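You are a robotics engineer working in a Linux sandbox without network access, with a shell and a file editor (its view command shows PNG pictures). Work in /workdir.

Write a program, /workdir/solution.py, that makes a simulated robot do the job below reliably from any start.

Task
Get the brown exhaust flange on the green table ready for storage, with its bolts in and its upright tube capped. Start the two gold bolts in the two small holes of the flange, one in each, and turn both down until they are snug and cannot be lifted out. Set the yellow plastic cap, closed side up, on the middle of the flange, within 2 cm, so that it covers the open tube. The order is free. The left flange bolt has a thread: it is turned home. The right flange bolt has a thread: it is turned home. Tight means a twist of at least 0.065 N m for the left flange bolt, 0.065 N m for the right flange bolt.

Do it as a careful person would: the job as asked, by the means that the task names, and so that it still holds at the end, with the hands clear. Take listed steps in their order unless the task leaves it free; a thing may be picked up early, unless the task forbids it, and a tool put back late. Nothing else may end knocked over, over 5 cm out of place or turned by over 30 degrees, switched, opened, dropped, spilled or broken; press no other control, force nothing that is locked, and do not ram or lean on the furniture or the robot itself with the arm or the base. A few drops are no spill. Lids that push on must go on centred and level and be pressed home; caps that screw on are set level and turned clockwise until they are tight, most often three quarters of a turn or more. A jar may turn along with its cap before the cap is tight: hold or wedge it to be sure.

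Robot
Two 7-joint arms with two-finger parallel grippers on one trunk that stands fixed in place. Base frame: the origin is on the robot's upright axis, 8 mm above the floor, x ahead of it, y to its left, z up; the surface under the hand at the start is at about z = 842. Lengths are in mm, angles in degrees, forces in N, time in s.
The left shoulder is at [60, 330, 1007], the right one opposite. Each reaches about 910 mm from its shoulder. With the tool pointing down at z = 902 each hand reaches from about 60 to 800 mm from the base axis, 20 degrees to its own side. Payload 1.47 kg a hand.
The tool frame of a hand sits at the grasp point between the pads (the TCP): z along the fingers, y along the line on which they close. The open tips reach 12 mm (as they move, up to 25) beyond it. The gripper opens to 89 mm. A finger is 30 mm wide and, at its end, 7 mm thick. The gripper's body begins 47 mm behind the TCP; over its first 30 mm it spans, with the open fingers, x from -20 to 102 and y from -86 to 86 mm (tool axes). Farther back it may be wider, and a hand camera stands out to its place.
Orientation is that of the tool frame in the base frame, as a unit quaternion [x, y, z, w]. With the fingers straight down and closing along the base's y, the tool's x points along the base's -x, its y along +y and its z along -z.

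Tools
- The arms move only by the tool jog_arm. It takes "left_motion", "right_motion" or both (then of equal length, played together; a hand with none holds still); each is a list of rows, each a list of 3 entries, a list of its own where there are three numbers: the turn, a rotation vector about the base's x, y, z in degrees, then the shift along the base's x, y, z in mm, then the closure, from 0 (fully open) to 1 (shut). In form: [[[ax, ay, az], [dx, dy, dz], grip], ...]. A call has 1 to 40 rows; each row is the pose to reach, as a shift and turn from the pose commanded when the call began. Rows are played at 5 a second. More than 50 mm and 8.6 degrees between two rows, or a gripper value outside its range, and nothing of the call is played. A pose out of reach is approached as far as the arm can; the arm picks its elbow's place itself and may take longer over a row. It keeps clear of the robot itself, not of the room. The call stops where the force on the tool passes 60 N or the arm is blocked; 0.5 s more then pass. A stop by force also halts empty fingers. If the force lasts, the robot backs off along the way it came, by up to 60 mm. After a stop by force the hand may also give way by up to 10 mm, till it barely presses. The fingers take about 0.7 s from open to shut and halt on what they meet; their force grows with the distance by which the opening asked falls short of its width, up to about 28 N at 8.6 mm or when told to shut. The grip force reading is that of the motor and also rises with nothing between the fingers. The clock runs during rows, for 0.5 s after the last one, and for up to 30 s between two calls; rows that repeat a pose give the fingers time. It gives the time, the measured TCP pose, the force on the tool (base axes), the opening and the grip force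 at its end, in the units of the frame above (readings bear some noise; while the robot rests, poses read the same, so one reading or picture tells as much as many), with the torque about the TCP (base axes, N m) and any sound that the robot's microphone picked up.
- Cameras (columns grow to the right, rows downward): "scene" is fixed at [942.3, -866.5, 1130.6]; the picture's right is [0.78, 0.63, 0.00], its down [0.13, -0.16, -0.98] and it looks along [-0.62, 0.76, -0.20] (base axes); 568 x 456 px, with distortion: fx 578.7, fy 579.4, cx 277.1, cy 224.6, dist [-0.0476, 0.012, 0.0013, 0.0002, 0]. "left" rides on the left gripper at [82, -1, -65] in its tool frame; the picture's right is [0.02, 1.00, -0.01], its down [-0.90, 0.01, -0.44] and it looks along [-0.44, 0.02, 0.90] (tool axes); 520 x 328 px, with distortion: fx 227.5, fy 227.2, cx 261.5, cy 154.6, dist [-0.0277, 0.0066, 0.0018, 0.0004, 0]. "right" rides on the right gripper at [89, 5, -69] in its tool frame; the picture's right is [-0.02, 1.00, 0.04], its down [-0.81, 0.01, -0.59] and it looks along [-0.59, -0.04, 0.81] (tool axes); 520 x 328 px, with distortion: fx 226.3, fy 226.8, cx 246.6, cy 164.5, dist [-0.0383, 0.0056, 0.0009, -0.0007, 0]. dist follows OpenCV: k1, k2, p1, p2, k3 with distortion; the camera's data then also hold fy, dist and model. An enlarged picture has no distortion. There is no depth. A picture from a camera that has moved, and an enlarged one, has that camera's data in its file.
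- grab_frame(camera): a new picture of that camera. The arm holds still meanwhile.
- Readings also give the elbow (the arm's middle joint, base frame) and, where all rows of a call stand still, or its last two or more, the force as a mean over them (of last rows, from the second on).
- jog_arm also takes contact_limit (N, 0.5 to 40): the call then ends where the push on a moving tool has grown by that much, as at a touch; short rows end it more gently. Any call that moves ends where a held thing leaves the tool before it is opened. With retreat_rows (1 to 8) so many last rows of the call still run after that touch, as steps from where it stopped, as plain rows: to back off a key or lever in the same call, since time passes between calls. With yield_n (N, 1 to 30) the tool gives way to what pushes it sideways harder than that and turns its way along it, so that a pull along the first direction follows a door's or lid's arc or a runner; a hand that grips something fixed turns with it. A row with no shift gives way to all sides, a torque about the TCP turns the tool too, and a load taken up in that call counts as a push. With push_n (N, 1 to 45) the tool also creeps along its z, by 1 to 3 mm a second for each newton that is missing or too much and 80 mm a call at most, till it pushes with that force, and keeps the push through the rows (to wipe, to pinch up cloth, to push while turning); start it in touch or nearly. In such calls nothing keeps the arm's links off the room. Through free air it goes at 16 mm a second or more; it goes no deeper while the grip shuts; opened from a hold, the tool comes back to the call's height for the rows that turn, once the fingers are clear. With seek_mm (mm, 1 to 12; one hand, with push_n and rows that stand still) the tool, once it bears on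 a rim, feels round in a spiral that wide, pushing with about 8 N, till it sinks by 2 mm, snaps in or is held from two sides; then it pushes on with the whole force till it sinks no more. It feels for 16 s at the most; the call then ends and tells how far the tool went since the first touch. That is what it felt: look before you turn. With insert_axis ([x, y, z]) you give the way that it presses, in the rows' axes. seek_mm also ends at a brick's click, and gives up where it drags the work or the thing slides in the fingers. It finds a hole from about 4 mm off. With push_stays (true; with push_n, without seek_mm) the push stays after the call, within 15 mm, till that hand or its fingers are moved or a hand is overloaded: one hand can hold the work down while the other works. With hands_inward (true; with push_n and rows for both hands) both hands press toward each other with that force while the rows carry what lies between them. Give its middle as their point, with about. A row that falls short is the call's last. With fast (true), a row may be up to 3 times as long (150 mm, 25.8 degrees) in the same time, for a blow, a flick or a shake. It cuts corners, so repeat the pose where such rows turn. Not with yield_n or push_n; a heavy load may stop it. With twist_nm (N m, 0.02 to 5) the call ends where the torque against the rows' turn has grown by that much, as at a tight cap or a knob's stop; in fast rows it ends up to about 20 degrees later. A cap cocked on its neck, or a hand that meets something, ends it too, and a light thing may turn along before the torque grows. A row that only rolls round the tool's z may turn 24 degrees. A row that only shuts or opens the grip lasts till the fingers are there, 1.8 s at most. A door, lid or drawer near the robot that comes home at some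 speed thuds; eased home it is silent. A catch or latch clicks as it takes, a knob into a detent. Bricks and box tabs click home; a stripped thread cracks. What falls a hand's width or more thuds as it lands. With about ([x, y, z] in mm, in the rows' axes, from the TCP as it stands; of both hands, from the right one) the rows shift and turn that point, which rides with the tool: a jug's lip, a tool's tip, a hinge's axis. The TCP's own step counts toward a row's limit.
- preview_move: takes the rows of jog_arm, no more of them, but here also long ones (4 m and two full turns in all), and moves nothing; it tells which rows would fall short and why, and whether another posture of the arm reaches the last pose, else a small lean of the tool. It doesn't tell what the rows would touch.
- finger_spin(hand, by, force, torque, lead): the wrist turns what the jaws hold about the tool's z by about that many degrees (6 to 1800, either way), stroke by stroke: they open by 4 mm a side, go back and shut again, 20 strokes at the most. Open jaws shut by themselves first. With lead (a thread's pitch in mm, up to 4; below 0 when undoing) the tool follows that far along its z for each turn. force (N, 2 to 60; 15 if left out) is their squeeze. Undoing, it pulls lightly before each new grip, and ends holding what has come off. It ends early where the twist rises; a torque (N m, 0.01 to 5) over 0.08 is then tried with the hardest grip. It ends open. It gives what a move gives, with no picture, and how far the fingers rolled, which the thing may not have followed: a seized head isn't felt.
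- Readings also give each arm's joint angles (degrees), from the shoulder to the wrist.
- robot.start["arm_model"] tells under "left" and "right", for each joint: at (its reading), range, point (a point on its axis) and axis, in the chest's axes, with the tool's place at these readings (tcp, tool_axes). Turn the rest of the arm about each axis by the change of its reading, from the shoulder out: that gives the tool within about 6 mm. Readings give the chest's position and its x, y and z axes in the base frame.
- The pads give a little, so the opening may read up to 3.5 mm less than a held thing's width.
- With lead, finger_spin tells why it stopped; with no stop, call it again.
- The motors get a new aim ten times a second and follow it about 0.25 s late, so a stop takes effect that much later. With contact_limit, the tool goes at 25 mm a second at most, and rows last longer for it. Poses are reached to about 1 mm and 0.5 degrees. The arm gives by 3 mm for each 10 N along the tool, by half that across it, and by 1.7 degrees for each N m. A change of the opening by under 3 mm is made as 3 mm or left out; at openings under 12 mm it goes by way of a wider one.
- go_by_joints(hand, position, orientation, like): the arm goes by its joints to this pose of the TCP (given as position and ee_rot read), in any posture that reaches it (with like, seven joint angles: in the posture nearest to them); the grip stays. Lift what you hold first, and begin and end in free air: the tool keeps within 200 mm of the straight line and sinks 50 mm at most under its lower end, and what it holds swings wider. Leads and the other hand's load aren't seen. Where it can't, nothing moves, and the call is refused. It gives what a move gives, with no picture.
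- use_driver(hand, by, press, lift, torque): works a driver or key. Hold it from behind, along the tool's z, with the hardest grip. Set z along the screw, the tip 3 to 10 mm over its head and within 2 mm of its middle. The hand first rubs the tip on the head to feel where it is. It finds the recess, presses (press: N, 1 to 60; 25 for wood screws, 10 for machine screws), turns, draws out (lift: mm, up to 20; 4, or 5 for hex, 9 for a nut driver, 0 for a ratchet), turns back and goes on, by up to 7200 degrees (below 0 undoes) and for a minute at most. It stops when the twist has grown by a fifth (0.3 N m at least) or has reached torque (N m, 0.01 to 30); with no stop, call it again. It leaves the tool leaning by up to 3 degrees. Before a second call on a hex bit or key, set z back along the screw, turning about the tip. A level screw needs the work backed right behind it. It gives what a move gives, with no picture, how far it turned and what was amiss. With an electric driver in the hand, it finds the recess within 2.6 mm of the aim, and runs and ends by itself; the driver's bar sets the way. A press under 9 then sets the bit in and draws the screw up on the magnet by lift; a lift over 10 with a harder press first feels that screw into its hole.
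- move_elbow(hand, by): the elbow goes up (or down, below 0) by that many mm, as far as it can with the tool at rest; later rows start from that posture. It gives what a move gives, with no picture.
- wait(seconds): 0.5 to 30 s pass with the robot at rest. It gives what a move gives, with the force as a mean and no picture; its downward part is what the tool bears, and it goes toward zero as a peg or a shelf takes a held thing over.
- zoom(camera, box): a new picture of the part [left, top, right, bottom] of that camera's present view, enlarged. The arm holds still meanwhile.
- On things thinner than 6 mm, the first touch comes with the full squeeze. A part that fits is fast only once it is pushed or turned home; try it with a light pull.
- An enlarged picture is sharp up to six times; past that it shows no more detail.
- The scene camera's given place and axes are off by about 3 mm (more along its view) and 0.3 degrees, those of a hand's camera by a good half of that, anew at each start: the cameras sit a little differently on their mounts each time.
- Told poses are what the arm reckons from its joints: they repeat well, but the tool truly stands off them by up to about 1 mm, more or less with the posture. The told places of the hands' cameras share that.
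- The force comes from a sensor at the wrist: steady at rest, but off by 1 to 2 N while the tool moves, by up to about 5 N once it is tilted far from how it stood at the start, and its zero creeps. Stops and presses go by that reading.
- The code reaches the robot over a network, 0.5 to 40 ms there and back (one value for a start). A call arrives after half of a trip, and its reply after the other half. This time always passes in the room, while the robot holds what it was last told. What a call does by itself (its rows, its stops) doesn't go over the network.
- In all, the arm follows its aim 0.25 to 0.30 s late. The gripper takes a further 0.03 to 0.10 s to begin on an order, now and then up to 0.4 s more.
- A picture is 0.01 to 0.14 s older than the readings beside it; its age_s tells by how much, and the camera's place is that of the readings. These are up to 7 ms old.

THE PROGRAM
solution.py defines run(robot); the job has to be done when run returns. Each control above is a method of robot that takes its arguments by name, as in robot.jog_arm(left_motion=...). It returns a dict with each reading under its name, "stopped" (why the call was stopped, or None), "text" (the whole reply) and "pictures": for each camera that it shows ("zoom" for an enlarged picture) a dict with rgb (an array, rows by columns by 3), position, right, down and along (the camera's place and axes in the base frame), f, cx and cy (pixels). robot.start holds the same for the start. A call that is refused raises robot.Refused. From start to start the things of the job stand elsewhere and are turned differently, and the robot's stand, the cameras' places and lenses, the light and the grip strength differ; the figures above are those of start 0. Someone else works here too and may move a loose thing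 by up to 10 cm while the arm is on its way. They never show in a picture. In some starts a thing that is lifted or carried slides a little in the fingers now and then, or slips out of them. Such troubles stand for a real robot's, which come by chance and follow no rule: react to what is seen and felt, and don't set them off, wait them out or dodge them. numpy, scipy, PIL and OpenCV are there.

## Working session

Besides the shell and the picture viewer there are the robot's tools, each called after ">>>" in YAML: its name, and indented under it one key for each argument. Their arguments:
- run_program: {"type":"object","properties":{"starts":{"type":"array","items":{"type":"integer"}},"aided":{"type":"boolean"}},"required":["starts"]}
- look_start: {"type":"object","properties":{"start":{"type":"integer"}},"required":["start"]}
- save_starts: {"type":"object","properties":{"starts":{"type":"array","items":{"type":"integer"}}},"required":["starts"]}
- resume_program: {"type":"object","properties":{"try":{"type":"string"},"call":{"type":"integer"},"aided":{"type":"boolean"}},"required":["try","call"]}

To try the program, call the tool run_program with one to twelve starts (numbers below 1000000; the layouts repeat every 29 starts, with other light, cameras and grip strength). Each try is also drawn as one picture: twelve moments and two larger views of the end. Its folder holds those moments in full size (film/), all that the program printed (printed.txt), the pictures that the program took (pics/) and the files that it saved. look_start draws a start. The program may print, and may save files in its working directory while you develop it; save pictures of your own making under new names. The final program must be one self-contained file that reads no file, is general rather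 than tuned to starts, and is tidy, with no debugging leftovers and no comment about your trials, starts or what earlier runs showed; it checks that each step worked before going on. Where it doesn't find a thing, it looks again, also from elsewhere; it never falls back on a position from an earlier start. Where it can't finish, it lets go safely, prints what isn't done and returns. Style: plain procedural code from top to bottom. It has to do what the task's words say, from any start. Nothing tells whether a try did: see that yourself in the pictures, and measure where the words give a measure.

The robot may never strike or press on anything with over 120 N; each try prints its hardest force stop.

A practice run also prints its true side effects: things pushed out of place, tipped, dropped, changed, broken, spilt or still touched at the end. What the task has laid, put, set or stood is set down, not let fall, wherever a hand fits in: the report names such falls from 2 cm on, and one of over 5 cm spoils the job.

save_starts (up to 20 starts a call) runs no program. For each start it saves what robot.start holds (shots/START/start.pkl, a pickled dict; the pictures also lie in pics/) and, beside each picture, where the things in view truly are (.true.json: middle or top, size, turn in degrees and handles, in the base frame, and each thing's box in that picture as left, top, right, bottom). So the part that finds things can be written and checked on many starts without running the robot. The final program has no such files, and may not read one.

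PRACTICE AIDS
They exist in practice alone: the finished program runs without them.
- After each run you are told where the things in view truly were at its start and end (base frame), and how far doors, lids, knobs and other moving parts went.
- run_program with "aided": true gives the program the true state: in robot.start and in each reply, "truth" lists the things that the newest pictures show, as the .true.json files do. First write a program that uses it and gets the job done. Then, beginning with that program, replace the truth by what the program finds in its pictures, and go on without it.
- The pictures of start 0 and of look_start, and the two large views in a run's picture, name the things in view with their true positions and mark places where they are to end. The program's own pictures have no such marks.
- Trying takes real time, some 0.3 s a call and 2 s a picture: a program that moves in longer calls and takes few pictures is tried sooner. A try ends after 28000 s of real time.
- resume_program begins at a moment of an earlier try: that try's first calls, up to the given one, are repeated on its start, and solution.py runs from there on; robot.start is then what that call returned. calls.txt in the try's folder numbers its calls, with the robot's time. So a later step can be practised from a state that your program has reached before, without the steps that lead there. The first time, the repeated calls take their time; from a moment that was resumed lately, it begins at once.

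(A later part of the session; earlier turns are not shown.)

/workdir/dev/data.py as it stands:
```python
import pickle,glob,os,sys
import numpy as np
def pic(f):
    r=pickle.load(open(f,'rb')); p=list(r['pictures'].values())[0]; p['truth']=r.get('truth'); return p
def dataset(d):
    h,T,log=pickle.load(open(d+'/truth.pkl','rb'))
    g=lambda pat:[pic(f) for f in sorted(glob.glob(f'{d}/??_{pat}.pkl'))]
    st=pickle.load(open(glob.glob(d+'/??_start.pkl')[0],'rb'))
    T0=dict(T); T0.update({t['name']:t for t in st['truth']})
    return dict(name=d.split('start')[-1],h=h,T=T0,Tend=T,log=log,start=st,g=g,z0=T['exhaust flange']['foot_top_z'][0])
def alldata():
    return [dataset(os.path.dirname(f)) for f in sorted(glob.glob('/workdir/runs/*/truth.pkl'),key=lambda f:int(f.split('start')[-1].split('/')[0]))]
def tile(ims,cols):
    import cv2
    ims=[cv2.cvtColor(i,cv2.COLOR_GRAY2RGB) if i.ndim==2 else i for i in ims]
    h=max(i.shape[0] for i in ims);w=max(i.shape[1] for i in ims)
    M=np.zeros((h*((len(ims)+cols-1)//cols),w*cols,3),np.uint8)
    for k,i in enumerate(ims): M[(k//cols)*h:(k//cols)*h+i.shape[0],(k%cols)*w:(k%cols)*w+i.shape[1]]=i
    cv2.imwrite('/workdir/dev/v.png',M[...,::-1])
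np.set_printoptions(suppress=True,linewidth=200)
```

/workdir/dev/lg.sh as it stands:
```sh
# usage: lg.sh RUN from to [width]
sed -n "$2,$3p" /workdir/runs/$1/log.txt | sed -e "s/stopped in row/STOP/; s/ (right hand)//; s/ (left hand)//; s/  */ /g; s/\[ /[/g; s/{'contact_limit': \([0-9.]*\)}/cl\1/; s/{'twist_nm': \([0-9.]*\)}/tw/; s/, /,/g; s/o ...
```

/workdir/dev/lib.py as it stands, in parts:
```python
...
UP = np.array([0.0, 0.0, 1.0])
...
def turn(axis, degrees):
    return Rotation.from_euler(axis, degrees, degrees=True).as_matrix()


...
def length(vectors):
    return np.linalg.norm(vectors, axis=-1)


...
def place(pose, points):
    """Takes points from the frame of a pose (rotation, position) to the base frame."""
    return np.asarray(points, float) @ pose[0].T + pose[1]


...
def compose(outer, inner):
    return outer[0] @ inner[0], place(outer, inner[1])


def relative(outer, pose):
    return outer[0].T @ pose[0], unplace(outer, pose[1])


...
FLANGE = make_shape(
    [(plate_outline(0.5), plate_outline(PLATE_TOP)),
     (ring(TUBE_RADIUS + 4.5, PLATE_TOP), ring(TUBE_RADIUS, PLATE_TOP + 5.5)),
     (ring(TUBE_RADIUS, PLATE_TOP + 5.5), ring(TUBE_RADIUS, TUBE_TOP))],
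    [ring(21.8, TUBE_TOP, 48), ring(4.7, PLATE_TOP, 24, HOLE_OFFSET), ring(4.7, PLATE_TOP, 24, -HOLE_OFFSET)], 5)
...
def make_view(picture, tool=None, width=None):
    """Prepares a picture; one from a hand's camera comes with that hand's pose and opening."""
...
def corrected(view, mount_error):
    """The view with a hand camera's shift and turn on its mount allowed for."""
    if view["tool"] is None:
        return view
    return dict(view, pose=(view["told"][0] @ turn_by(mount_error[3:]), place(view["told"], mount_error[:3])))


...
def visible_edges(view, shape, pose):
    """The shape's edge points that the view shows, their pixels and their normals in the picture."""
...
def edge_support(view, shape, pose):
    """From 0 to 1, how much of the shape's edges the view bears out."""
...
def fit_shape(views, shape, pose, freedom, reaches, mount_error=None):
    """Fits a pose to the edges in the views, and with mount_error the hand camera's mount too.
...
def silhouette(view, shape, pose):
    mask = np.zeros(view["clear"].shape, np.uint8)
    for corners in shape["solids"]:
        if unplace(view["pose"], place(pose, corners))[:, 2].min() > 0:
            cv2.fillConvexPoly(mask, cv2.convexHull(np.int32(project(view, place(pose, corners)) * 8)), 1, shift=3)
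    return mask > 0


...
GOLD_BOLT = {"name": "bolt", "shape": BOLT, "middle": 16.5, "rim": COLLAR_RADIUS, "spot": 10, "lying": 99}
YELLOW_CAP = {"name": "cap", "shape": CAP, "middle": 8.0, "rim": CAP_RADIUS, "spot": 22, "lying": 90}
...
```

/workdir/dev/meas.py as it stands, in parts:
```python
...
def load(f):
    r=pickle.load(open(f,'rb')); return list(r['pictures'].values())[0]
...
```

>>> run_program:
  starts: [8,9,10,13,14,15]
  aided: true

```text
start 8: the program ran to its end; ended at 467 s after 297 calls; force stops 0; side effects: none; picture: runs/015_start8/film.png
truly, at the start (base frame, mm): exhaust flange middle [516.0, 138.0, 873.0], turned -19.0 degrees; reservoir cap middle [765.0, 27.0, 853.0], turned 59.0 degrees; left flange bolt middle [522.0, 32.0, 861.0], turned 3.0 degrees; fourth spark plug middle [696.0, -95.0, 982.0], turned 76.0 degrees; third spark plug middle [674.0, -184.0, 982.0], turned 76.0 degrees; cylinder head middle [624.0, -219.0, 908.0], turned 76.0 degrees; bearing shell middle [484.0, 414.0, 855.0], turned 96.0 degrees; second spark plug middle [652.0, -273.0, 982.0], turned 76.0 degrees; feeler gauge middle [569.0, 298.0, 851.0], turned 148.0 degrees; first spark plug middle [630.0, -363.0, 982.0], turned 76.0 degrees; right flange bolt middle [688.0, 111.0, 861.0], turned 3.0 degrees
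truly, at the end (base frame, mm): exhaust flange middle [520.0, 135.0, 873.0], turned -22.0 degrees; reservoir cap middle [520.0, 136.0, 908.0], turned 104.0 degrees; right flange bolt middle [467.0, 157.0, 866.0], turned -1.0 degrees; left flange bolt middle [573.0, 114.0, 866.0], turned -116.0 degrees; feeler gauge middle [569.0, 298.0, 851.0], turned 148.0 degrees; fourth spark plug middle [696.0, -95.0, 982.0], turned 76.0 degrees; first spark plug middle [630.0, -363.0, 982.0], turned 76.0 degrees; bearing shell middle [484.0, 414.0, 855.0], turned 96.0 degrees; second spark plug middle [652.0, -273.0, 982.0], turned 76.0 degrees; connecting rod middle [757.0, 308.0, 856.0], turned 119.0 degrees; third spark plug middle [674.0, -184.0, 982.0], turned 76.0 degrees; cylinder head middle [624.0, -219.0, 908.0], turned 76.0 degrees; m-ten bolt middle [884.0, 84.0, 863.0], turned 39.0 degrees; m-ten bolt middle [889.0, 30.0, 863.0], turned 118.0 degrees
done

start 9: the program ran to its end; ended at 436 s after 262 calls; force stops 0; side effects: none; picture: runs/015_start9/film.png
truly, at the start (base frame, mm): exhaust flange middle [691.0, -181.0, 875.0], turned 56.0 degrees; reservoir cap middle [749.0, -361.0, 855.0], turned 155.0 degrees; fourth spark plug middle [557.0, -410.0, 984.0], turned 48.0 degrees; third spark plug middle [496.0, -478.0, 984.0], turned 48.0 degrees; left flange bolt middle [538.0, -220.0, 863.0], turned -39.0 degrees; cylinder head middle [435.0, -486.0, 910.0], turned 48.0 degrees; second spark plug middle [434.0, -547.0, 984.0], turned 48.0 degrees; first spark plug middle [373.0, -616.0, 984.0], turned 48.0 degrees; right flange bolt middle [714.0, -271.0, 863.0], turned -39.0 degrees
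truly, at the end (base frame, mm): exhaust flange middle [692.0, -178.0, 875.0], turned 47.0 degrees; reservoir cap middle [693.0, -177.0, 910.0], turned 170.0 degrees; right flange bolt middle [731.0, -137.0, 868.0], turned -37.0 degrees; left flange bolt middle [653.0, -219.0, 868.0], turned -41.0 degrees; connecting rod middle [837.0, -230.0, 858.0], turned 96.0 degrees; fourth spark plug middle [557.0, -410.0, 984.0], turned 48.0 degrees; feeler gauge middle [836.0, 17.0, 853.0], turned 74.0 degrees; m-ten bolt middle [824.0, -419.0, 865.0], turned 80.0 degrees; m-ten bolt middle [793.0, -462.0, 865.0], turned 41.0 degrees; third spark plug middle [496.0, -478.0, 984.0], turned 48.0 degrees; m-ten bolt middle [885.0, -452.0, 865.0], turned 69.0 degrees; spanner middle [1012.0, -268.0, 850.0], turned 102.0 degrees; bearing shell middle [809.0, 138.0, 857.0], turned 19.0 degrees; m-ten bolt middle [846.0, -486.0, 865.0], turned 40.0 degrees; cylinder head middle [435.0, -486.0, 910.0], turned 48.0 degrees; bolt dish middle [717.0, -564.0, 856.0], turned 43.0 degrees
done

start 10: the program ran to its end; ended at 517 s after 334 calls; force stops 0; side effects: none; picture: runs/015_start10/film.png
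truly, at the start (base frame, mm): exhaust flange middle [615.0, -214.0, 872.0], turned -1.0 degrees; reservoir cap middle [706.0, -443.0, 852.0], turned -99.0 degrees; third spark plug middle [438.0, -500.0, 981.0], turned 24.0 degrees; second spark plug middle [354.0, -538.0, 981.0], turned 24.0 degrees; fourth spark plug middle [522.0, -463.0, 981.0], turned 24.0 degrees; first spark plug middle [270.0, -576.0, 981.0], turned 24.0 degrees; cylinder head middle [380.0, -483.0, 907.0], turned 24.0 degrees; left flange bolt middle [496.0, -271.0, 860.0], turned -50.0 degrees; right flange bolt middle [660.0, -355.0, 860.0], turned -50.0 degrees; bolt dish middle [627.0, -649.0, 853.0], turned 17.0 degrees; tappet tray middle [397.0, -789.0, 855.0], turned 24.0 degrees; m-ten bolt middle [715.0, -553.0, 862.0], turned 13.0 degrees; bearing shell middle [788.0, 9.0, 854.0], turned 76.0 degrees; bucket tappet middle [479.0, -803.0, 859.0], turned 22.0 degrees; m-ten bolt middle [742.0, -518.0, 862.0], turned 94.0 degrees; bucket tappet middle [436.0, -825.0, 859.0], turned 25.0 degrees
truly, at the end (base frame, mm): exhaust flange middle [618.0, -212.0, 872.0], turned -10.0 degrees; reservoir cap middle [618.0, -212.0, 907.0], turned -69.0 degrees; left flange bolt middle [674.0, -221.0, 865.0], turned -55.0 degrees; right flange bolt middle [562.0, -202.0, 865.0], turned -22.0 degrees; fourth spark plug middle [522.0, -463.0, 981.0], turned 24.0 degrees; connecting rod middle [797.0, -310.0, 855.0], turned 54.0 degrees; feeler gauge middle [857.0, -167.0, 849.0], turned 126.0 degrees; bearing shell middle [788.0, 9.0, 854.0], turned 76.0 degrees; third spark plug middle [438.0, -500.0, 981.0], turned 24.0 degrees; m-ten bolt middle [742.0, -518.0, 862.0], turned 94.0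 degrees; cylinder head middle [380.0, -483.0, 907.0], turned 24.0 degrees; m-ten bolt middle [715.0, -553.0, 862.0], turned 13.0 degrees; second spark plug middle [354.0, -538.0, 981.0], turned 24.0 degrees; m-ten bolt middle [774.0, -559.0, 862.0], turned 15.0 degrees; spanner middle [920.0, -457.0, 848.0], turned -115.0 degrees
near bolt: the thread did not catch
done

start 13: the program ran to its end; ended at 554 s after 404 calls; force stops 0; side effects: none; picture: runs/015_start13/film.png
truly, at the start (base frame, mm): exhaust flange middle [584.0, -99.0, 883.0], turned -169.0 degrees; reservoir cap middle [669.0, -234.0, 864.0], turned -49.0 degrees; left flange bolt middle [477.0, -225.0, 871.0], turned -42.0 degrees; third spark plug middle [516.0, -471.0, 993.0], turned 38.0 degrees; cylinder head middle [455.0, -467.0, 918.0], turned 38.0 degrees; second spark plug middle [443.0, -527.0, 993.0], turned 38.0 degrees; fourth spark plug middle [589.0, -415.0, 993.0], turned 38.0 degrees; first spark plug middle [370.0, -583.0, 993.0], turned 38.0 degrees; right flange bolt middle [650.0, -288.0, 871.0], turned -42.0 degrees; bearing shell middle [719.0, 68.0, 866.0], turned 102.0 degrees
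truly, at the end (base frame, mm): exhaust flange middle [590.0, -95.0, 883.0], turned -176.0 degrees; reservoir cap middle [589.0, -95.0, 919.0], turned -34.0 degrees; right flange bolt middle [533.0, -99.0, 877.0], turned 27.0 degrees; left flange bolt middle [647.0, -91.0, 877.0], turned -41.0 degrees; bearing shell middle [719.0, 68.0, 866.0], turned 102.0 degrees; feeler gauge middle [813.0, -19.0, 862.0], turned -110.0 degrees; fourth spark plug middle [589.0, -415.0, 993.0], turned 38.0 degrees; connecting rod middle [801.0, -268.0, 867.0], turned 66.0 degrees; third spark plug middle [516.0, -471.0, 993.0], turned 38.0 degrees; cylinder head middle [455.0, -467.0, 918.0], turned 38.0 degrees; m-ten bolt middle [754.0, -448.0, 874.0], turned 10.0 degrees
done

start 14: the program ran to its end; ended at 491 s after 304 calls; force stops 0; side effects: none; picture: runs/015_start14/film.png
truly, at the start (base frame, mm): exhaust flange middle [579.0, -212.0, 874.0], turned 73.0 degrees; reservoir cap middle [618.0, -494.0, 854.0], turned 163.0 degrees; third spark plug middle [403.0, -554.0, 984.0], turned 42.0 degrees; fourth spark plug middle [471.0, -492.0, 984.0], turned 42.0 degrees; second spark plug middle [335.0, -616.0, 984.0], turned 42.0 degrees; cylinder head middle [342.0, -555.0, 909.0], turned 42.0 degrees; first spark plug middle [266.0, -677.0, 984.0], turned 42.0 degrees; left flange bolt middle [443.0, -283.0, 862.0], turned -50.0 degrees; bolt dish middle [551.0, -650.0, 855.0], turned 60.0 degrees; right flange bolt middle [606.0, -368.0, 862.0], turned -50.0 degrees; m-ten bolt middle [664.0, -577.0, 865.0], turned 74.0 degrees; m-ten bolt middle [693.0, -546.0, 865.0], turned 21.0 degrees; m-ten bolt middle [688.0, -614.0, 865.0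], turned 15.0 degrees; m-ten bolt middle [730.0, -570.0, 865.0], turned 49.0 degrees; tappet tray middle [346.0, -827.0, 857.0], turned 17.0 degrees; bucket tappet middle [424.0, -852.0, 862.0], turned 15.0 degrees
truly, at the end (base frame, mm): exhaust flange middle [578.0, -212.0, 874.0], turned 67.0 degrees; reservoir cap middle [578.0, -211.0, 909.0], turned -166.0 degrees; left flange bolt middle [601.0, -159.0, 867.0], turned -46.0 degrees; right flange bolt middle [556.0, -264.0, 867.0], turned -38.0 degrees; feeler gauge middle [711.0, -145.0, 852.0], turned 127.0 degrees; fourth spark plug middle [471.0, -492.0, 984.0], turned 42.0 degrees; connecting rod middle [784.0, -365.0, 857.0], turned 85.0 degrees; bearing shell middle [765.0, 4.0, 856.0], turned 101.0 degrees; third spark plug middle [403.0, -554.0, 984.0], turned 42.0 degrees; m-ten bolt middle [693.0, -546.0, 865.0], turned 21.0 degrees; m-ten bolt middle [664.0, -577.0, 865.0], turned 74.0 degrees; m-ten bolt middle [730.0, -570.0, 865.0], turned 49.0 degrees; cylinder head middle [342.0, -555.0, 909.0], turned 42.0 degrees
far bolt: the bolt's collar is not down on the plate
cap: the cap is no longer where it was
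done

start 15: the program ran to its end; ended at 461 s after 281 calls; force stops 0; side effects: none; picture: runs/015_start15/film.png
truly, at the start (base frame, mm): exhaust flange middle [630.0, -124.0, 880.0], turned -145.0 degrees; reservoir cap middle [618.0, -419.0, 860.0], turned 133.0 degrees; third spark plug middle [426.0, -429.0, 989.0], turned 53.0 degrees; fourth spark plug middle [482.0, -356.0, 989.0], turned 53.0 degrees; second spark plug middle [370.0, -502.0, 989.0], turned 53.0 degrees; cylinder head middle [366.0, -441.0, 915.0], turned 53.0 degrees; first spark plug middle [314.0, -575.0, 989.0], turned 53.0 degrees; bolt dish middle [633.0, -557.0, 861.0], turned 20.0 degrees; bucket tappet middle [473.0, -673.0, 868.0], turned 101.0 degrees; left flange bolt middle [488.0, -201.0, 868.0], turned -45.0 degrees; right flange bolt middle [658.0, -271.0, 868.0], turned -45.0 degrees; m-ten bolt middle [740.0, -473.0, 870.0], turned 67.0 degrees; bucket tappet middle [488.0, -720.0, 868.0], turned 104.0 degrees; m-ten bolt middle [758.0, -432.0, 870.0], turned 52.0 degrees; m-ten bolt middle [765.0, -508.0, 870.0], turned 55.0 degrees; tappet tray middle [445.0, -753.0, 863.0], turned 104.0 degrees
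truly, at the end (base frame, mm): exhaust flange middle [629.0, -125.0, 880.0], turned -147.0 degrees; reservoir cap middle [629.0, -125.0, 915.0], turned 147.0 degrees; left flange bolt middle [582.0, -156.0, 873.0], turned -44.0 degrees; right flange bolt middle [677.0, -94.0, 873.0], turned -31.0 degrees; feeler gauge middle [792.0, -122.0, 858.0], turned 56.0 degrees; fourth spark plug middle [482.0, -356.0, 989.0], turned 53.0 degrees; bearing shell middle [725.0, 83.0, 862.0], turned 11.0 degrees; connecting rod middle [831.0, -265.0, 863.0], turned 60.0 degrees; third spark plug middle [426.0, -429.0, 989.0], turned 53.0 degrees; m-ten bolt middle [758.0, -432.0, 870.0], turned 52.0 degrees; spanner middle [900.0, -349.0, 855.0], turned 75.0 degrees; m-ten bolt middle [740.0, -473.0, 870.0], turned 67.0 degrees; m-ten bolt middle [789.0, -461.0, 870.0], turned 73.0 degrees; cylinder head middle [366.0, -441.0, 915.0], turned 53.0 degrees
cap: the cap is no longer where it was
done
```

```bash
cd /workdir && N=$(grep -n "catch_thread.*False" runs/015_start10/log.txt | head -1 | cut -d: -f1); sh dev/lg.sh 015_start10 $((N-22)) $((N+1)) 125; echo; N=$(grep -n "collar" runs/015_start14/log.txt | head -1 | cut -d: -f1); sh dev/lg.sh 015_start14 $((N-6)) $((N)) 125; grep "see_bolt\|final_str\|feel_h" runs/015_start14/log.txt | cut -c1-110;  echo; grep -n "see_bolt\|final_str" runs/015_start13/log.txt | cut -c1-110
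```

```text
164 267.4 r3 [659.1 -355.3 934. -169.6 -0. ] F [0.5,0.0,-0.6] Mz 0.0 w 16.8 
165 269.9 r9 [558.4 -198.4 933.3 -140.3 -0.1] F [0.8,-0.1,-0.2] Mz -0.01 w 16.8 
166 zoom right[559,-198,899]y-20t0 inhand[0.8 0. 34.3]
> see_flange [558.2 -198.6 899.5] = 0.45 <[614.8 -206.7 844.5] y-8.6 t0.0> sup 0.84
167 zoom 
> see_load = None [1.6 -0.3 47.9] axis [0.2 -0.5] sup 0.26
168 272.3 r4 cl5 [557.8 -199.3 917.8 -140.4 0.3] F [0.6,-0.1,-0.1] Mz 0.0 w 16.8 
169 zoom right[558,-199,883]y-20t0 inhand[0.2 -0. 34.8]
> see_flange [558.5 -198.2 864.5] = 0.26 <[615. -206.6 844.5] y-8.7 t0.0> sup 0.83
170 273.6 r1 cl5 [557.3 -200.2 916.7 -139.9 0.1] F [1.7,-0.2,1.6] Mz 0.0 w 17.6 ["STOP 1: the force on the tool changed by as
171 274.4 r1 [557.1 -199.2 916.6 -140.3 0. ] F [1.0,-1.0,0.4] Mz 0.0 w 17.6 
172 275.1 r1 [557.6 -198.9 916.6 -140.3 0.1] F [-0.2,-0.1,-1.4] Mz 0.0 w 17.6 
173 275.9 r1 [557.6 -200. 916.6 -140.3 0.2] F [0.6,0.6,-2.5] Mz 0.0 w 17.6 
174 277.5 r16 cl3 [558. -200. 916.3 -140.4 0.3] F [0.9,0.2,0.6] Mz 0.0 w 17.6 ["STOP 6: the force on the tool changed by as m
175 278.7 r3 {'push_n': 5} [558.2 -199.9 916.4 -140.4 0.3] F [-0.6,-0.2,4.9] Mz 0.0 w 17.6 
176 281.2 r6 {'push_n': 5,'twist_nm': 0.06} [559.4 -199.5 916.1 89.9 0.2] F [0.4,-0.3,4.9] Mz 0.0 w 17.6 
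177 282.4 r3 [558.4 -199.8 916.3 89.7 0.2] F [1.5,0.0,2.3] Mz 0.0 w 17.6 
178 283.5 r3 [557.9 -199.9 916.3 89.7 0.3] F [1.0,-0.1,-1.3] Mz 0.0 w 17.6 
179 284.7 r3 [558. -199.9 916.6 89.7 0.3] F [0.1,-0.2,-1.8] Mz -0.02 w 17.6 
180 285.8 r3 [558. -200.1 918.8 89.7 0.3] F [0.4,-0.2,-0.5] Mz -0.01 w 17.6 
181 286.9 r3 [557.9 -199.8 919.6 89.7 0.3] F [0.5,-0.3,-0.5] Mz -0.01 w 17.6 
> holds_fast = False 
> catch_thread -1 = False 
! fit_bolt RuntimeError('the thread did not catch')

149 262.7 r3 [595.1 -157.4 935.3 -104.8 -0.2] F [0.1,0.1,-0.2] Mz -0.01 w 25.1 
150 zoom exhau[578,-212,874]y70t0 left [598,-158,867]y-43t0
> search_flange [577.3 -212.2 847.5] 180 (847.48) = (<[574.3 -203.2 847.5] y60.0 t0.0>,0.26) 
> see_flange [593.9 -157.8 867.5] = 2.10 <[577.8 -211.4 847.5] y74.8 t0.1> sup 0.50
151 zoom 
> see_bolt_in_hole 1 = None sup 0.31
! fit_bolt RuntimeError("the bolt's collar is not down on the plate")
> feel_height  = None <[ 578.4 -210.5  847.5] y73.0 t0.1> sup 0.91 me [0.96, 1.02, -0.49, -0.02, 0.14, -0.06] 
> see_bolt_in_hole 1 = <[ 594.3 -158.5  867.2] y-17.2 t0.0> sup 0.93
> see_bolt_in_hole 1 = <[ 594.5 -157.7  862.7] y14.7 t0.0> sup 0.88
> see_bolt_in_hole 1 = <[ 594.1 -157.7  862.4] y16.4 t0.0> sup 0.88
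> final_stroke 25 -0.01 = False 
> final_stroke 25 -0.01 = True 
> see_bolt_in_hole 1 = None sup 0.31
> see_bolt_in_hole 1 = <[ 597.  -157.6  853. ] y17.3 t0.0> sup 0.89
> final_stroke 25 0.00 = True 
> see_bolt_in_hole 1 = <[ 600.1 -157.3  853.4] y14.0 t0.0> sup 0.88
> see_bolt_in_hole -1 = <[ 553.6 -263.8  867.7] y32.8 t0.0> sup 0.90
> final_stroke 25 0.01 = True 
> see_bolt_in_hole -1 = <[ 555.8 -263.2  853.5] y22.5 t0.0> sup 0.93

84:> see_bolt_in_hole 1 = <[638.9 -88.4 875. ] y-12.0 t0.0> sup 0.92
108:> see_bolt_in_hole 1 = <[638.7 -88.7 870.1] y27.3 t0.0> sup 0.86
117:> see_bolt_in_hole 1 = <[639.9 -89.4 869.4] y19.9 t0.0> sup 0.87
130:> see_bolt_in_hole 1 = <[640.4 -90.1 867.2] y45.8 t0.0> sup 0.85
140:> see_bolt_in_hole 1 = <[640.3 -89.5 866.8] y17.3 t0.0> sup 0.88
149:> see_bolt_in_hole 1 = <[641.  -89.8 866. ] y-9.3 t0.0> sup 0.84
172:> final_stroke 25 0.00 = False 
191:> final_stroke 25 -0.01 = True 
196:> see_bolt_in_hole 1 = <[643.7 -87.9 861.2] y22.6 t0.0> sup 0.88
286:> see_bolt_in_hole -1 = <[ 531.5 -102.9  875.2] y-9.3 t0.0> sup 0.91
298:> see_bolt_in_hole -1 = <[ 531.3 -103.9  874.5] y-13.3 t0.0> sup 0.88
310:> see_bolt_in_hole -1 = <[ 530.3 -102.7  874.1] y20.7 t0.0> sup 0.90
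319:> see_bolt_in_hole -1 = <[ 530.4 -101.7  873.4] y29.6 t0.0> sup 0.90
332:> see_bolt_in_hole -1 = <[ 529.9 -102.   872.4] y28.1 t0.0> sup 0.87
344:> see_bolt_in_hole -1 = <[ 530.6 -102.2  871.4] y2.3 t0.0> sup 0.83
354:> see_bolt_in_hole -1 = <[ 529.5 -101.8  871.4] y6.8 t0.0> sup 0.86
365:> see_bolt_in_hole -1 = <[ 529.6 -101.6  871.5] y-13.3 t0.0> sup 0.85
376:> see_bolt_in_hole -1 = <[ 530.4 -101.6  870.5] y43.7 t0.0> sup 0.86
395:> see_bolt_in_hole -1 = <[ 530.2 -101.   867.8] y12.7 t0.0> sup 0.84
407:> see_bolt_in_hole -1 = <[ 529.6 -101.4  867.5] y23.1 t0.0> sup 0.84
427:> see_bolt_in_hole -1 = <[ 528.5 -101.4  864.9] y34.4 t0.0> sup 0.81
449:> final_stroke 25 0.02 = False 
465:> final_stroke 25 0.01 = True 
470:> see_bolt_in_hole -1 = <[532.  -99.9 861. ] y26.6 t0.0> sup 0.84
```

```bash
cd /workdir && ls runs/015_start14 runs/015_start14/pics | head -24 | tr '\n' ' '; ls runs/015_start14/pics/*.png | wc -l; python3 -c "
import pickle; p=pickle.load(open('runs/015_start14/pics.pkl','rb')); print(len(p), p[-1][1].keys())"; cat dev/t_c.py | head -24; cat dev/data.py | tail -14; grep -n "def overlay" -A10 dev/t_fl.py; grep "twist_nm': 0.045" runs/015_start13/log.txt | grep -o "Mz [-0-9.]*\|row [0-9]*" | tr '\n' ' '
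```

```text
runs/015_start14: calls.txt film film.png log.txt pics pics.pkl printed.txt solution.py  runs/015_start14/pics: 000_left.json 000_left.png 000_right.json 000_right.png 000_scene.json 000_scene.png 005_right.json 005_right.png 008_right.json 008_right.png 010_right.json 010_right.png 012_right.json 57
54 dict_keys(['position', 'right', 'down', 'along', 'f', 'cx', 'cy', 'age_s'])
import sys; sys.path.insert(0,'/workdir/dev')
from lib import *
from data import *
import glob,pickle
def views_of(run, pred):
    P=pickle.load(open(run+'/pics.pkl','rb'))
    files=sorted(glob.glob(run+'/pics/*.png'))
    files=[f for f in files if not f.split('/')[-1].startswith('000_')]
    assert len(files)==len(P),(len(files),len(P))
    out=[]
    for f,(n,meta,tool,w,j) in zip(files,P):
        if pred(n,f):
            p=dict(meta,rgb=cv2.imread(f)[...,::-1].copy())
            v=make_view(p) if 'scene' in f else corrected(make_view(p,tool,w),j['mount_error'])
            out.append((n,v,j))
    return out
if __name__=='__main__':
    for s in (0,7,12):
        V=views_of(f'/workdir/runs/009_start{s}',lambda n,f:n<16 and 'zoom' not in f)
        print(s,[n for n,_,_ in V])
    g=lambda pat:[pic(f) for f in sorted(glob.glob(f'{d}/??_{pat}.pkl'))]
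    st=pickle.load(open(glob.glob(d+'/??_start.pkl')[0],'rb'))
    T0=dict(T); T0.update({t['name']:t for t in st['truth']})
    return dict(name=d.split('start')[-1],h=h,T=T0,Tend=T,log=log,start=st,g=g,z0=T['exhaust flange']['foot_top_z'][0])
def alldata():
    return [dataset(os.path.dirname(f)) for f in sorted(glob.glob('/workdir/runs/*/truth.pkl'),key=lambda f:int(f.split('start')[-1].split('/')[0]))]
def tile(ims,cols):
    import cv2
    ims=[cv2.cvtColor(i,cv2.COLOR_GRAY2RGB) if i.ndim==2 else i for i in ims]
    h=max(i.shape[0] for i in ims);w=max(i.shape[1] for i in ims)
    M=np.zeros((h*((len(ims)+cols-1)//cols),w*cols,3),np.uint8)
    for k,i in enumerate(ims): M[(k//cols)*h:(k//cols)*h+i.shape[0],(k%cols)*w:(k%cols)*w+i.shape[1]]=i
    cv2.imwrite('/workdir/dev/v.png',M[...,::-1])
np.set_printoptions(suppress=True,linewidth=200)
12:def overlay(v,shape,pose,im=None):
13-    im=v['rgb'].copy() if im is None else im
14-    for u in visible_edges(v,shape,pose)[1]: cv2.circle(im,(int(u[0]*16),int(u[1]*16)),10,(0,255,0),-1,cv2.LINE_AA,4)
15-    return im
16-def resid(v,shape,p,RES,reach=1.2):
17-    pts,tg,n,w=match_edges(v,shape,p,reach); u=project(v,place(p,pts)); d=((tg-u)*n).sum(1)
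18-    for q,dd,nn,uu,ww in zip(pts,d,n,u,w/w.max()):
19-        c=np.array([np.sign(q[0])*57,0,0]) if abs(length(abs(q[:2])-[57,0])-4.7)<.3 else np.zeros(3)
20-        rad=unit((q-c)*[1,1,0]); r=length((q-c)[:2])
21-        key=(round(min(r,40)),round(float(q[2]),1))
22-        if ww>.5: RES.setdefault(key,[]).append([dd,(project(v,place(p,q+rad*.1))-uu)@nn*10,(project(v,place(p,q+UP*.1))-uu)@nn*10])
Mz 0.01 Mz 0.0 Mz 0.0 Mz -0.01 row 13 Mz 0.01 row 10 Mz 0.0 Mz -0.01 row 13 Mz 0.01 row 6 Mz 0.01 row 12 Mz 0.0 Mz 0.0 Mz 0.01 Mz -0.01 row 11 Mz 0.0 row 3 Mz 0.0 row 10 Mz 0.01 Mz 0.0 row 3 Mz 0.0 row 9 Mz 0.01 row 4 Mz 0.01 row 3 Mz 0.01 row 13 Mz 0.01 Mz 0.01 Mz 0.02 row 3 Mz 0.01 row 4 Mz 0.0 Mz 0.0 Mz 0.01 row 5 Mz 0.01 Mz 0.02 
```

```bash
cd /workdir && for r in 015_start13 015_start9 015_start10; do grep "> see_flange\|> final_str\|> catch_th" runs/$r/log.txt | sed -e 's/> see_flange.* y\([-0-9.]*\) t.*/\1/; s/> final_stroke.*= \(.\).*/F\1/; s/> catch.*/C/' | tr '\n' ' '; echo; done
cat > dev/t_c.py <<'E'
import sys; sys.path.insert(0,'/workdir/dev')
from lib import *
from data import tile
import glob,pickle,re
def views_of(run, pred):
    """pred(n, next log lines) -> (n, view, job state, truth so far, log lines after)"""
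    run='/workdir/runs/'+run
    P=pickle.load(open(run+'/pics.pkl','rb'))
    files=sorted(glob.glob(run+'/pics/*.png'))[-len(P):]
    L=open(run+'/log.txt').read().split('\n'); T={}; info={}
    for i,l in enumerate(L):
        m=re.match(r'(\d+) (zoom|grab_frame)',l)
        if m:
            for q in re.finditer(r'(exhau|reser|left |right)\[(-?\d+), (-?\d+), (-?\d+)\]y(-?\d+)t(\w+)(?: inhand\[([^\]]*)\])?',l):
                T[q[1].strip()]=dict(c=np.array([int(q[2]),int(q[3]),int(q[4])]),yaw=int(q[5]),tilt=q[6],inhand=None if not q[7] else np.array(q[7].split(),float))
            info[int(m[1])]=(dict(T),L[i+1:i+4])
    out=[]
    for f,(n,meta,tool,w,j) in zip(files,P):
        if pred(n,info[n][1]):
            p=dict(meta,rgb=cv2.imread(f)[...,::-1].copy())
            v=make_view(p) if 'scene' in f else corrected(make_view(p,tool,w),j['mount_error'])
            if j['load']: j=dict(j,load=dict(j['load'],kind=GOLD_BOLT if j['load']['kind']=='bolt' else YELLOW_CAP))
            out.append((n,v,j,*info[n]))
    return out
def overlay(v,shape,pose,im=None,col=(0,255,0)):
    im=v['rgb'].copy() if im is None else im
    for u in visible_edges(v,shape,pose)[1]: cv2.circle(im,(int(u[0]*16),int(u[1]*16)),12,col,-1,cv2.LINE_AA,4)
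    return im
RUNS=[r.split('/')[-2] for r in sorted(glob.glob('/workdir/runs/01[3-9]*/pics.pkl')+glob.glob('/workdir/runs/0[2-9]*/pics.pkl'))]
np.set_printoptions(suppress=True,precision=1,linewidth=200)
E
cat > dev/t_l.py <<'E'
from t_c import *
ims=[]
for r in RUNS:
    for n,v,j,T,L in views_of(r,lambda n,L:L[0].startswith('> see_load')):
        kind=j['load']['kind']; v['pose']=relative(v['tool'],v['pose'])
        tr=[t['inhand'] for t in T.values() if t['inhand'] is not None]
        p0=j['load']['in_hand']
        c=15.5 if kind is GOLD_BOLT else 8
        res=[]
        down=-v['tool'][0][2]
        for fr in ([1,.5,.6,1,2,1,0],[3,.5,4,1,3,1,0]):
            fits=[fit_shape([v],kind['shape'],(p0[0],p0[1]+s*down),fr,[1.5,1,.6,.3,.2,.2]) for s in (0,2,4,6)]
            p=max(fits,key=lambda f:edge_support(v,kind['shape'],f))
            res.append(f"{place(p,c*UP)-place(p0,c*UP)} {edge_support(v,kind['shape'],p):.2f}")
        print(r[2:],n,kind['name'],'true',tr[-1]-place(p0,c*UP) if tr else None,*res)
E
python3 dev/t_l.py | sed 's/  */ /g; s/\[ /[/g; s/_start/_/'
```

```text
11.4 11.3 11.3 C 10.9 10.5 9.5 9.3 9.4 9.3 FF FT 7.6 7.6 7.6 C 7.5 8.3 7.2 6.3 6.7 7.2 6.6 6.4 6.7 5.9 6.1 5.9 FF FT 4.3 4.5 5.5 
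56.0 56.2 56.1 C 55.9 54.4 FT 46.2 46.5 46.3 C 46.6 FT 46.4 46.7 46.3 
-1.4 -1.4 -1.3 C -1.9 -3.5 -4.0 FF FT -8.4 -8.6 -8.7 C -7.5 -7.5 -7.5 -7.7 -9.0 -8.7 -8.4 FF FT -9.4 -9.9 -9.5 
3_1 69 bolt true [0.5 0.6 0.2] [-0.1 -0.2 1. ] 0.94 [0.3 -0.1 0.5] 0.94
3_1 199 bolt true [1.2 0.1 0.1] [1.1 0.2 -0.1] 0.87 [1.3 0.2 -0.3] 0.87
3_1 312 cap true [1. 0.9 -0.1] [-0.1 -0. 1.1] 0.97 [0.5 0.2 0.2] 0.98
3_2 48 bolt true [0.9 0.3 -0. ] [-0.2 -0.2 0.2] 0.93 [0.5 -0.2 -0.7] 0.93
3_2 168 bolt true [0.6 0.3 -0.6] [-0. -0.8 -0.4] 0.84 [0.1 -0.9 -0.6] 0.84
3_2 282 cap true [0.1 -0.9 -0.2] [-1.1 -0.5 1.2] 0.87 [-0.1 -0.5 0. ] 0.85
3_4 66 bolt true [-0.2 -0. 0.5] [-0. -0.2 -0.3] 0.95 [0.1 -0.2 -0.4] 0.95
3_4 88 bolt true [0.4 0.4 0.8] [0.4 -0.2 -0.3] 0.90 [0.7 -0.2 -0.6] 0.90
3_4 206 bolt true [1. 0.9 0.2] [0.6 0.5 -0.4] 0.87 [0.9 0.4 -0.7] 0.87
3_4 348 cap true [0.4 0.1 0.6] [-1.2 0.4 1.1] 0.81 [0.7 -0. -0.6] 0.81
3_5 69 bolt true [0.1 -0.7 0.8] [-0.5 0.1 0.1] 0.89 [-0.7 0.2 0.2] 0.90
3_5 167 bolt true [0.4 -0.4 0.6] [0.1 -0. 0. ] 0.88 [0.1 0. -0. ] 0.88
3_6 47 bolt true [-0. 0.3 0.5] [-0.5 -0.5 1.1] 0.91 [0.3 -0.5 0.1] 0.91
3_6 188 bolt true [0.6 0.9 -0. ] [0.8 0.3 0.1] 0.82 [0.9 0.2 0. ] 0.82
3_6 293 cap true [-1.2 0.4 0.8] [-1.2 -0.3 1.2] 0.87 [-1.3 -0.3 1.2] 0.87
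3_8 66 bolt true [1. 0.2 2.5] [1. -0.7 2.6] 0.82 [0.6 -0.7 3.2] 0.80
3_8 293 cap true [-0.8 -0.6 -0.1] [-1. -0.8 -0.1] 0.95 [-1.1 -0.5 0.1] 0.94
4_10 49 bolt true [0.6 -0.4 0.2] [0.8 -0.4 0.6] 0.92 [0.7 -0.4 0.8] 0.92
4_10 157 bolt true [0.3 -0.2 0.1] [0.1 -0.1 -0.1] 0.92 [0.2 -0.1 -0.2] 0.92
4_10 478 cap true [-0.9 0.4 -0.1] [-0.1 -0.1 -0.1] 0.89 [-0.9 -0.3 0.7] 0.90
4_11 44 bolt true [-0. -0.4 -0.3] [-0.2 -0.4 -0.1] 0.96 [-0.1 -0.4 -0.2] 0.96
4_11 175 bolt true [0.6 0.2 0.2] [-0.7 0.2 1. ] 0.88 [0.5 0.2 -0.4] 0.88
4_11 330 cap true [-0.4 -0.2 -0.2] [-0.4 -0. 1. ] 0.86 [0.4 -0.1 0.1] 0.88
4_13 46 bolt true [1.2 -0.1 -1.1] [-0.4 -0.8 1.3] 0.96 [0.7 -0.7 -0.1] 0.95
4_13 253 bolt true [0.5 -0.4 -0.5] [-0.1 -0.6 0.7] 0.95 [0.5 -0.7 0.1] 0.94
4_13 278 bolt true [1.1 0.4 -1.6] [0. 0.2 -0.5] 0.90 [0.2 0.2 -0.7] 0.90
4_13 427 cap true [0.1 -0.2 -0.5] [0.4 -0.5 -0.1] 0.92 [1. -0.4 -0.7] 0.91
4_5 67 bolt true [-0.5 0.3 1.6] [-0.4 -0.2 0.6] 0.90 [-0.8 -0.2 1. ] 0.89
4_5 174 bolt true [-0.9 -0.8 1.2] [-0.6 -0.2 0.5] 0.92 [-0.8 -0.2 0.7] 0.92
4_5 282 cap true [-0.6 0.4 1. ] [-0.3 -0.2 0.3] 0.87 [-0.9 -0.4 0.7] 0.86
4_8 49 bolt true [0.6 1.2 -0.3] [-0.3 1. -0.1] 0.81 [-0.1 1. -0.4] 0.81
4_8 114 cap true [-0.6 -0.1 -0.7] [-0.9 -0.6 0.1] 0.95 [-0.6 -0.3 -0.9] 0.96
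4_9 46 bolt true [0.3 -0.4 -0.1] [0.6 -0.3 -0.5] 0.93 [1. -0.4 -0.9] 0.93
5_10 49 bolt true [0.1 -0.5 0.4] [0.6 -0.5 -0.2] 0.91 [0.8 -0.5 -0.5] 0.91
5_10 167 bolt true [0.8 -0.4 3.2] [0.7 -0.8 2.3] 0.94 [0.6 -0.8 2.3] 0.94
5_10 194 bolt true [1.7 -0.2 3.4] [1.7 -0.1 2.8] 0.93 [1.8 -0.1 2.9] 0.94
5_10 321 cap true [-0.2 1. 0.6] [-1.8 0.3 1.3] 0.88 [-1.3 -0.1 0.2] 0.88
5_13 46 bolt true [0.8 0.5 -0.6] [-0.9 -0.5 1.1] 0.95 [0. -0.5 -0.1] 0.94
5_13 188 bolt true [0.2 0.3 -0.7] [-0.1 -0.4 0.3] 0.94 [0.3 -0.4 -0.1] 0.94
5_13 205 bolt true [0.7 -0.4 -0.3] [-0.3 -0.8 1.1] 0.91 [0.2 -0.9 0.5] 0.91
5_13 394 cap true [0.1 -0.8 -0.4] [-0. -0.2 -0.1] 0.92 [-0.3 -0.3 0.2] 0.92
5_14 46 bolt true [-0.5 -0.3 0.7] [0.1 -0.4 -0.6] 0.89 [0.3 -0.5 -0.8] 0.90
5_14 194 bolt true [1.1 0.8 0.4] [-0.1 -0.6 0.3] 0.90 [1. -0.6 -1. ] 0.90
5_14 294 cap true [0.2 -0.3 0.9] [-0.5 -0.4 0.3] 0.82 [-0.8 -0.3 0.8] 0.83
5_15 47 bolt true [0.5 -0.7 1.3] [0.2 -0.6 0.4] 0.87 [1.1 -0.8 -0.6] 0.88
5_15 154 bolt true [0.5 -0.4 0.8] [0.3 -0.5 -0.6] 0.90 [0.6 -0.5 -1. ] 0.90
5_15 271 cap true [0. -1.4 1.3] [0.2 -0.5 0.2] 0.88 [0. -0.5 0.4] 0.88
5_8 50 bolt true [0.5 -0.7 2.1] [0.7 -0.6 1.1] 0.83 [0. -0.6 1.9] 0.83
5_8 186 bolt true [0.1 0.4 1.3] [-0.2 -0.2 1.6] 0.88 [-0.2 -0.2 1.5] 0.88
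5_8 286 cap true [-0.1 -0.7 0.3] [-0.4 -0.2 0.2] 0.93 [0.3 0. -0.8] 0.94
5_9 49 bolt true [0.6 -0. -0.5] [0.3 -0.4 -0.7] 0.90 [0.8 -0.5 -1.1] 0.90
5_9 157 bolt true [0.8 -1.4 -0.1] [0.7 -0.9 -0.2] 0.91 [0.8 -1. -0.2] 0.91
5_9 249 cap true [0.7 0.1 0.3] [-1.3 0.1 1.6] 0.83 [-1.3 0. 1.3] 0.84
```

```bash
cd /workdir && nproc && cat > dev/t_f2.py <<'E'
from t_c import *
from multiprocessing import Pool
def holes(p): return np.array([place(p,[s*57,0,0])[:2] for s in (1,-1)])
def err(p,T):
    h=holes((turn('z',T['yaw']),T['c'].astype(float))); g=holes(p)
    return min(length(g-h).max(),length(g-h[::-1]).max())
def one(r):
    out=[]
    for n,v,j,T,L in views_of(r,lambda n,L:L[0].startswith(('> see_flange','> search_flange')) and n>25):
        if j['flange'] is None: continue
        if j['load']:
            covered = silhouette(v, j["load"]["kind"]["shape"], compose(v['tool'],j['load']['in_hand']))
            v["clear"] = v["clear"] * ~ndimage.binary_dilation(covered, iterations=5)
        F=j['flange']
        fits=[fit_shape([v],FLANGE,(turn('z',a)@F[0],F[1]),[5,5,0,0,0,5,0],[6,4,3,2,1,.5,.3]) for a in (0,-5,5,-10)]
        s=[edge_support(v,FLANGE,f) for f in fits]; b=int(np.argmax(s))
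        out.append((r,n,err(F,T['exhau']),err(fits[0],T['exhau']),s[0],err(fits[b],T['exhau']),s[b],len(visible_edges(v,FLANGE,fits[b])[0])/len(FLANGE['points']),[(round(err(f,T['exhau']),1),round(x,2)) for f,x in zip(fits,s)]))
    return out
if __name__=='__main__':
    R=sum(Pool(4).map(one,RUNS),[])
    print(len(R),np.percentile([r[5] for r in R],[50,90,97]),np.percentile([r[6]*100 for r in R if r[5]<2],[0,2,10,50]),np.percentile([r[7]*100 for r in R],[0,2,10,50]))
    for r in R:
        if (r[3]>2 or r[5]>2 or r[6]<.68) and r[2]<20: print(r[0],r[1],' '.join(f'{x:.2f}' for x in r[2:8]))
    print('wrong fits', sorted([(x[1],float(x[0])) for r in R for x in r[8] if x[0]>2.5 and r[5]<2])[-10:])
E
time python3 dev/t_f2.py
```

```text
2
293 [ 1.   2.  65.5] [ 0.   9.5 63.3 81.5] [11.1 15.  20.6 27.2]
013_start1 56 10.87 5.34 0.39 5.32 0.42 0.32
013_start1 318 0.41 0.83 0.52 0.83 0.52 0.32
013_start1 320 0.41 0.70 0.63 0.65 0.63 0.38
013_start2 253 3.19 1.98 0.76 2.01 0.76 0.27
013_start2 291 1.52 1.86 0.56 1.87 0.56 0.38
013_start2 293 1.52 1.81 0.64 1.81 0.64 0.39
013_start4 218 1.57 2.29 0.83 2.28 0.83 0.23
013_start4 357 0.96 1.28 0.53 1.28 0.53 0.35
013_start4 359 0.96 1.68 0.62 1.65 0.62 0.38
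013_start5 202 14.14 7.21 0.44 6.04 0.45 0.26
013_start6 44 1.32 2.22 0.84 2.19 0.84 0.35
013_start6 290 0.98 2.17 0.77 2.18 0.77 0.25
013_start6 299 1.00 1.05 0.53 1.03 0.53 0.38
013_start6 301 1.00 0.42 0.66 6.74 0.66 0.38
013_start8 300 0.96 0.86 0.53 0.83 0.53 0.31
013_start8 302 0.96 0.35 0.63 0.52 0.63 0.34
014_start10 144 4.61 6.76 0.52 6.77 0.53 0.26
014_start10 463 9.57 8.08 0.37 8.08 0.37 0.25
014_start10 477 0.74 0.99 0.64 0.99 0.64 0.30
014_start10 486 0.99 0.77 0.52 0.75 0.52 0.39
014_start10 488 0.99 1.02 0.63 1.02 0.63 0.39
014_start11 61 19.59 21.07 0.33 21.54 0.33 0.24
014_start11 238 0.83 0.55 0.85 3.52 0.87 0.23
014_start11 263 1.28 0.89 0.85 5.82 0.86 0.22
014_start11 282 0.89 1.09 0.82 2.01 0.84 0.22
014_start11 339 0.78 0.36 0.50 0.36 0.50 0.35
014_start11 341 0.78 0.79 0.63 0.87 0.63 0.39
014_start13 110 0.91 1.55 0.00 1.55 0.00 0.11
014_start13 112 0.91 1.82 0.00 1.82 0.00 0.11
014_start13 141 1.02 5.14 0.87 5.14 0.87 0.23
014_start13 433 0.47 0.32 0.62 0.34 0.62 0.39
014_start5 288 1.63 1.11 0.62 1.09 0.62 0.38
014_start8 123 1.04 1.17 0.56 1.17 0.56 0.34
014_start8 125 1.04 0.60 0.68 2.00 0.70 0.33
015_start10 330 1.21 0.95 0.51 0.95 0.51 0.35
015_start10 332 1.21 1.41 0.65 1.40 0.65 0.39
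015_start13 295 1.33 2.14 0.76 2.14 0.76 0.34
015_start13 400 0.74 0.90 0.59 0.90 0.59 0.36
015_start14 48 1.29 1.56 0.00 1.56 0.00 0.13
015_start14 50 1.29 1.79 0.00 1.79 0.00 0.11
015_start14 150 3.62 5.16 0.64 0.91 0.65 0.16
015_start14 300 1.58 1.28 0.56 1.28 0.56 0.38
015_start14 302 1.58 1.91 0.64 1.91 0.64 0.38
015_start15 49 0.50 0.81 0.00 0.81 0.00 0.15
015_start15 51 0.50 0.83 0.00 0.83 0.00 0.12
015_start15 200 1.88 3.02 0.85 3.05 0.86 0.23
015_start15 277 0.88 1.28 0.52 1.26 0.52 0.35
015_start15 279 0.88 1.27 0.66 1.23 0.66 0.39
015_start8 202 0.91 0.96 0.68 0.99 0.68 0.20
015_start8 267 3.39 0.71 0.64 0.71 0.64 0.34
015_start8 293 0.88 0.74 0.47 0.64 0.47 0.31
015_start8 295 0.88 0.61 0.61 0.61 0.61 0.34
015_start9 137 12.48 3.29 0.67 1.16 0.84 0.34
015_start9 258 0.35 0.62 0.54 0.64 0.55 0.36
015_start9 260 0.35 1.30 0.65 1.30 0.65 0.39
wrong fits [(0.76, 8.5), (0.76, 9.8), (0.77, 3.2), (0.77, 7.0), (0.77, 10.4), (0.78, 9.7), (0.78, 9.7), (0.8, 5.4), (0.81, 3.0), (0.82, 5.4)]
real	0m11.607s
user	0m22.446s
sys	0m0.318s
```

```bash
cd /workdir && cat > dev/t_f3.py <<'E'
from t_c import *
ims=[]
for r,k in (('015_start14',48),('015_start14',150),('014_start11',263),('015_start15',200),('014_start13',141),('015_start8',293)):
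    for n,v,j,T,L in views_of(r,lambda n,L:n==k):
        F=j['flange']
        fits=[fit_shape([v],FLANGE,(turn('z',a)@F[0],F[1]),[5,5,0,0,0,5,0],[6,4,3,2,1,.5,.3]) for a in (0,-5,5,-10)]
        f=max(fits,key=lambda f:edge_support(v,FLANGE,f))
        ims.append(cv2.resize(overlay(v,FLANGE,f),(520,328)))
tile(ims,3)
E
python3 dev/t_f3.py
```

```text
(no output)
```

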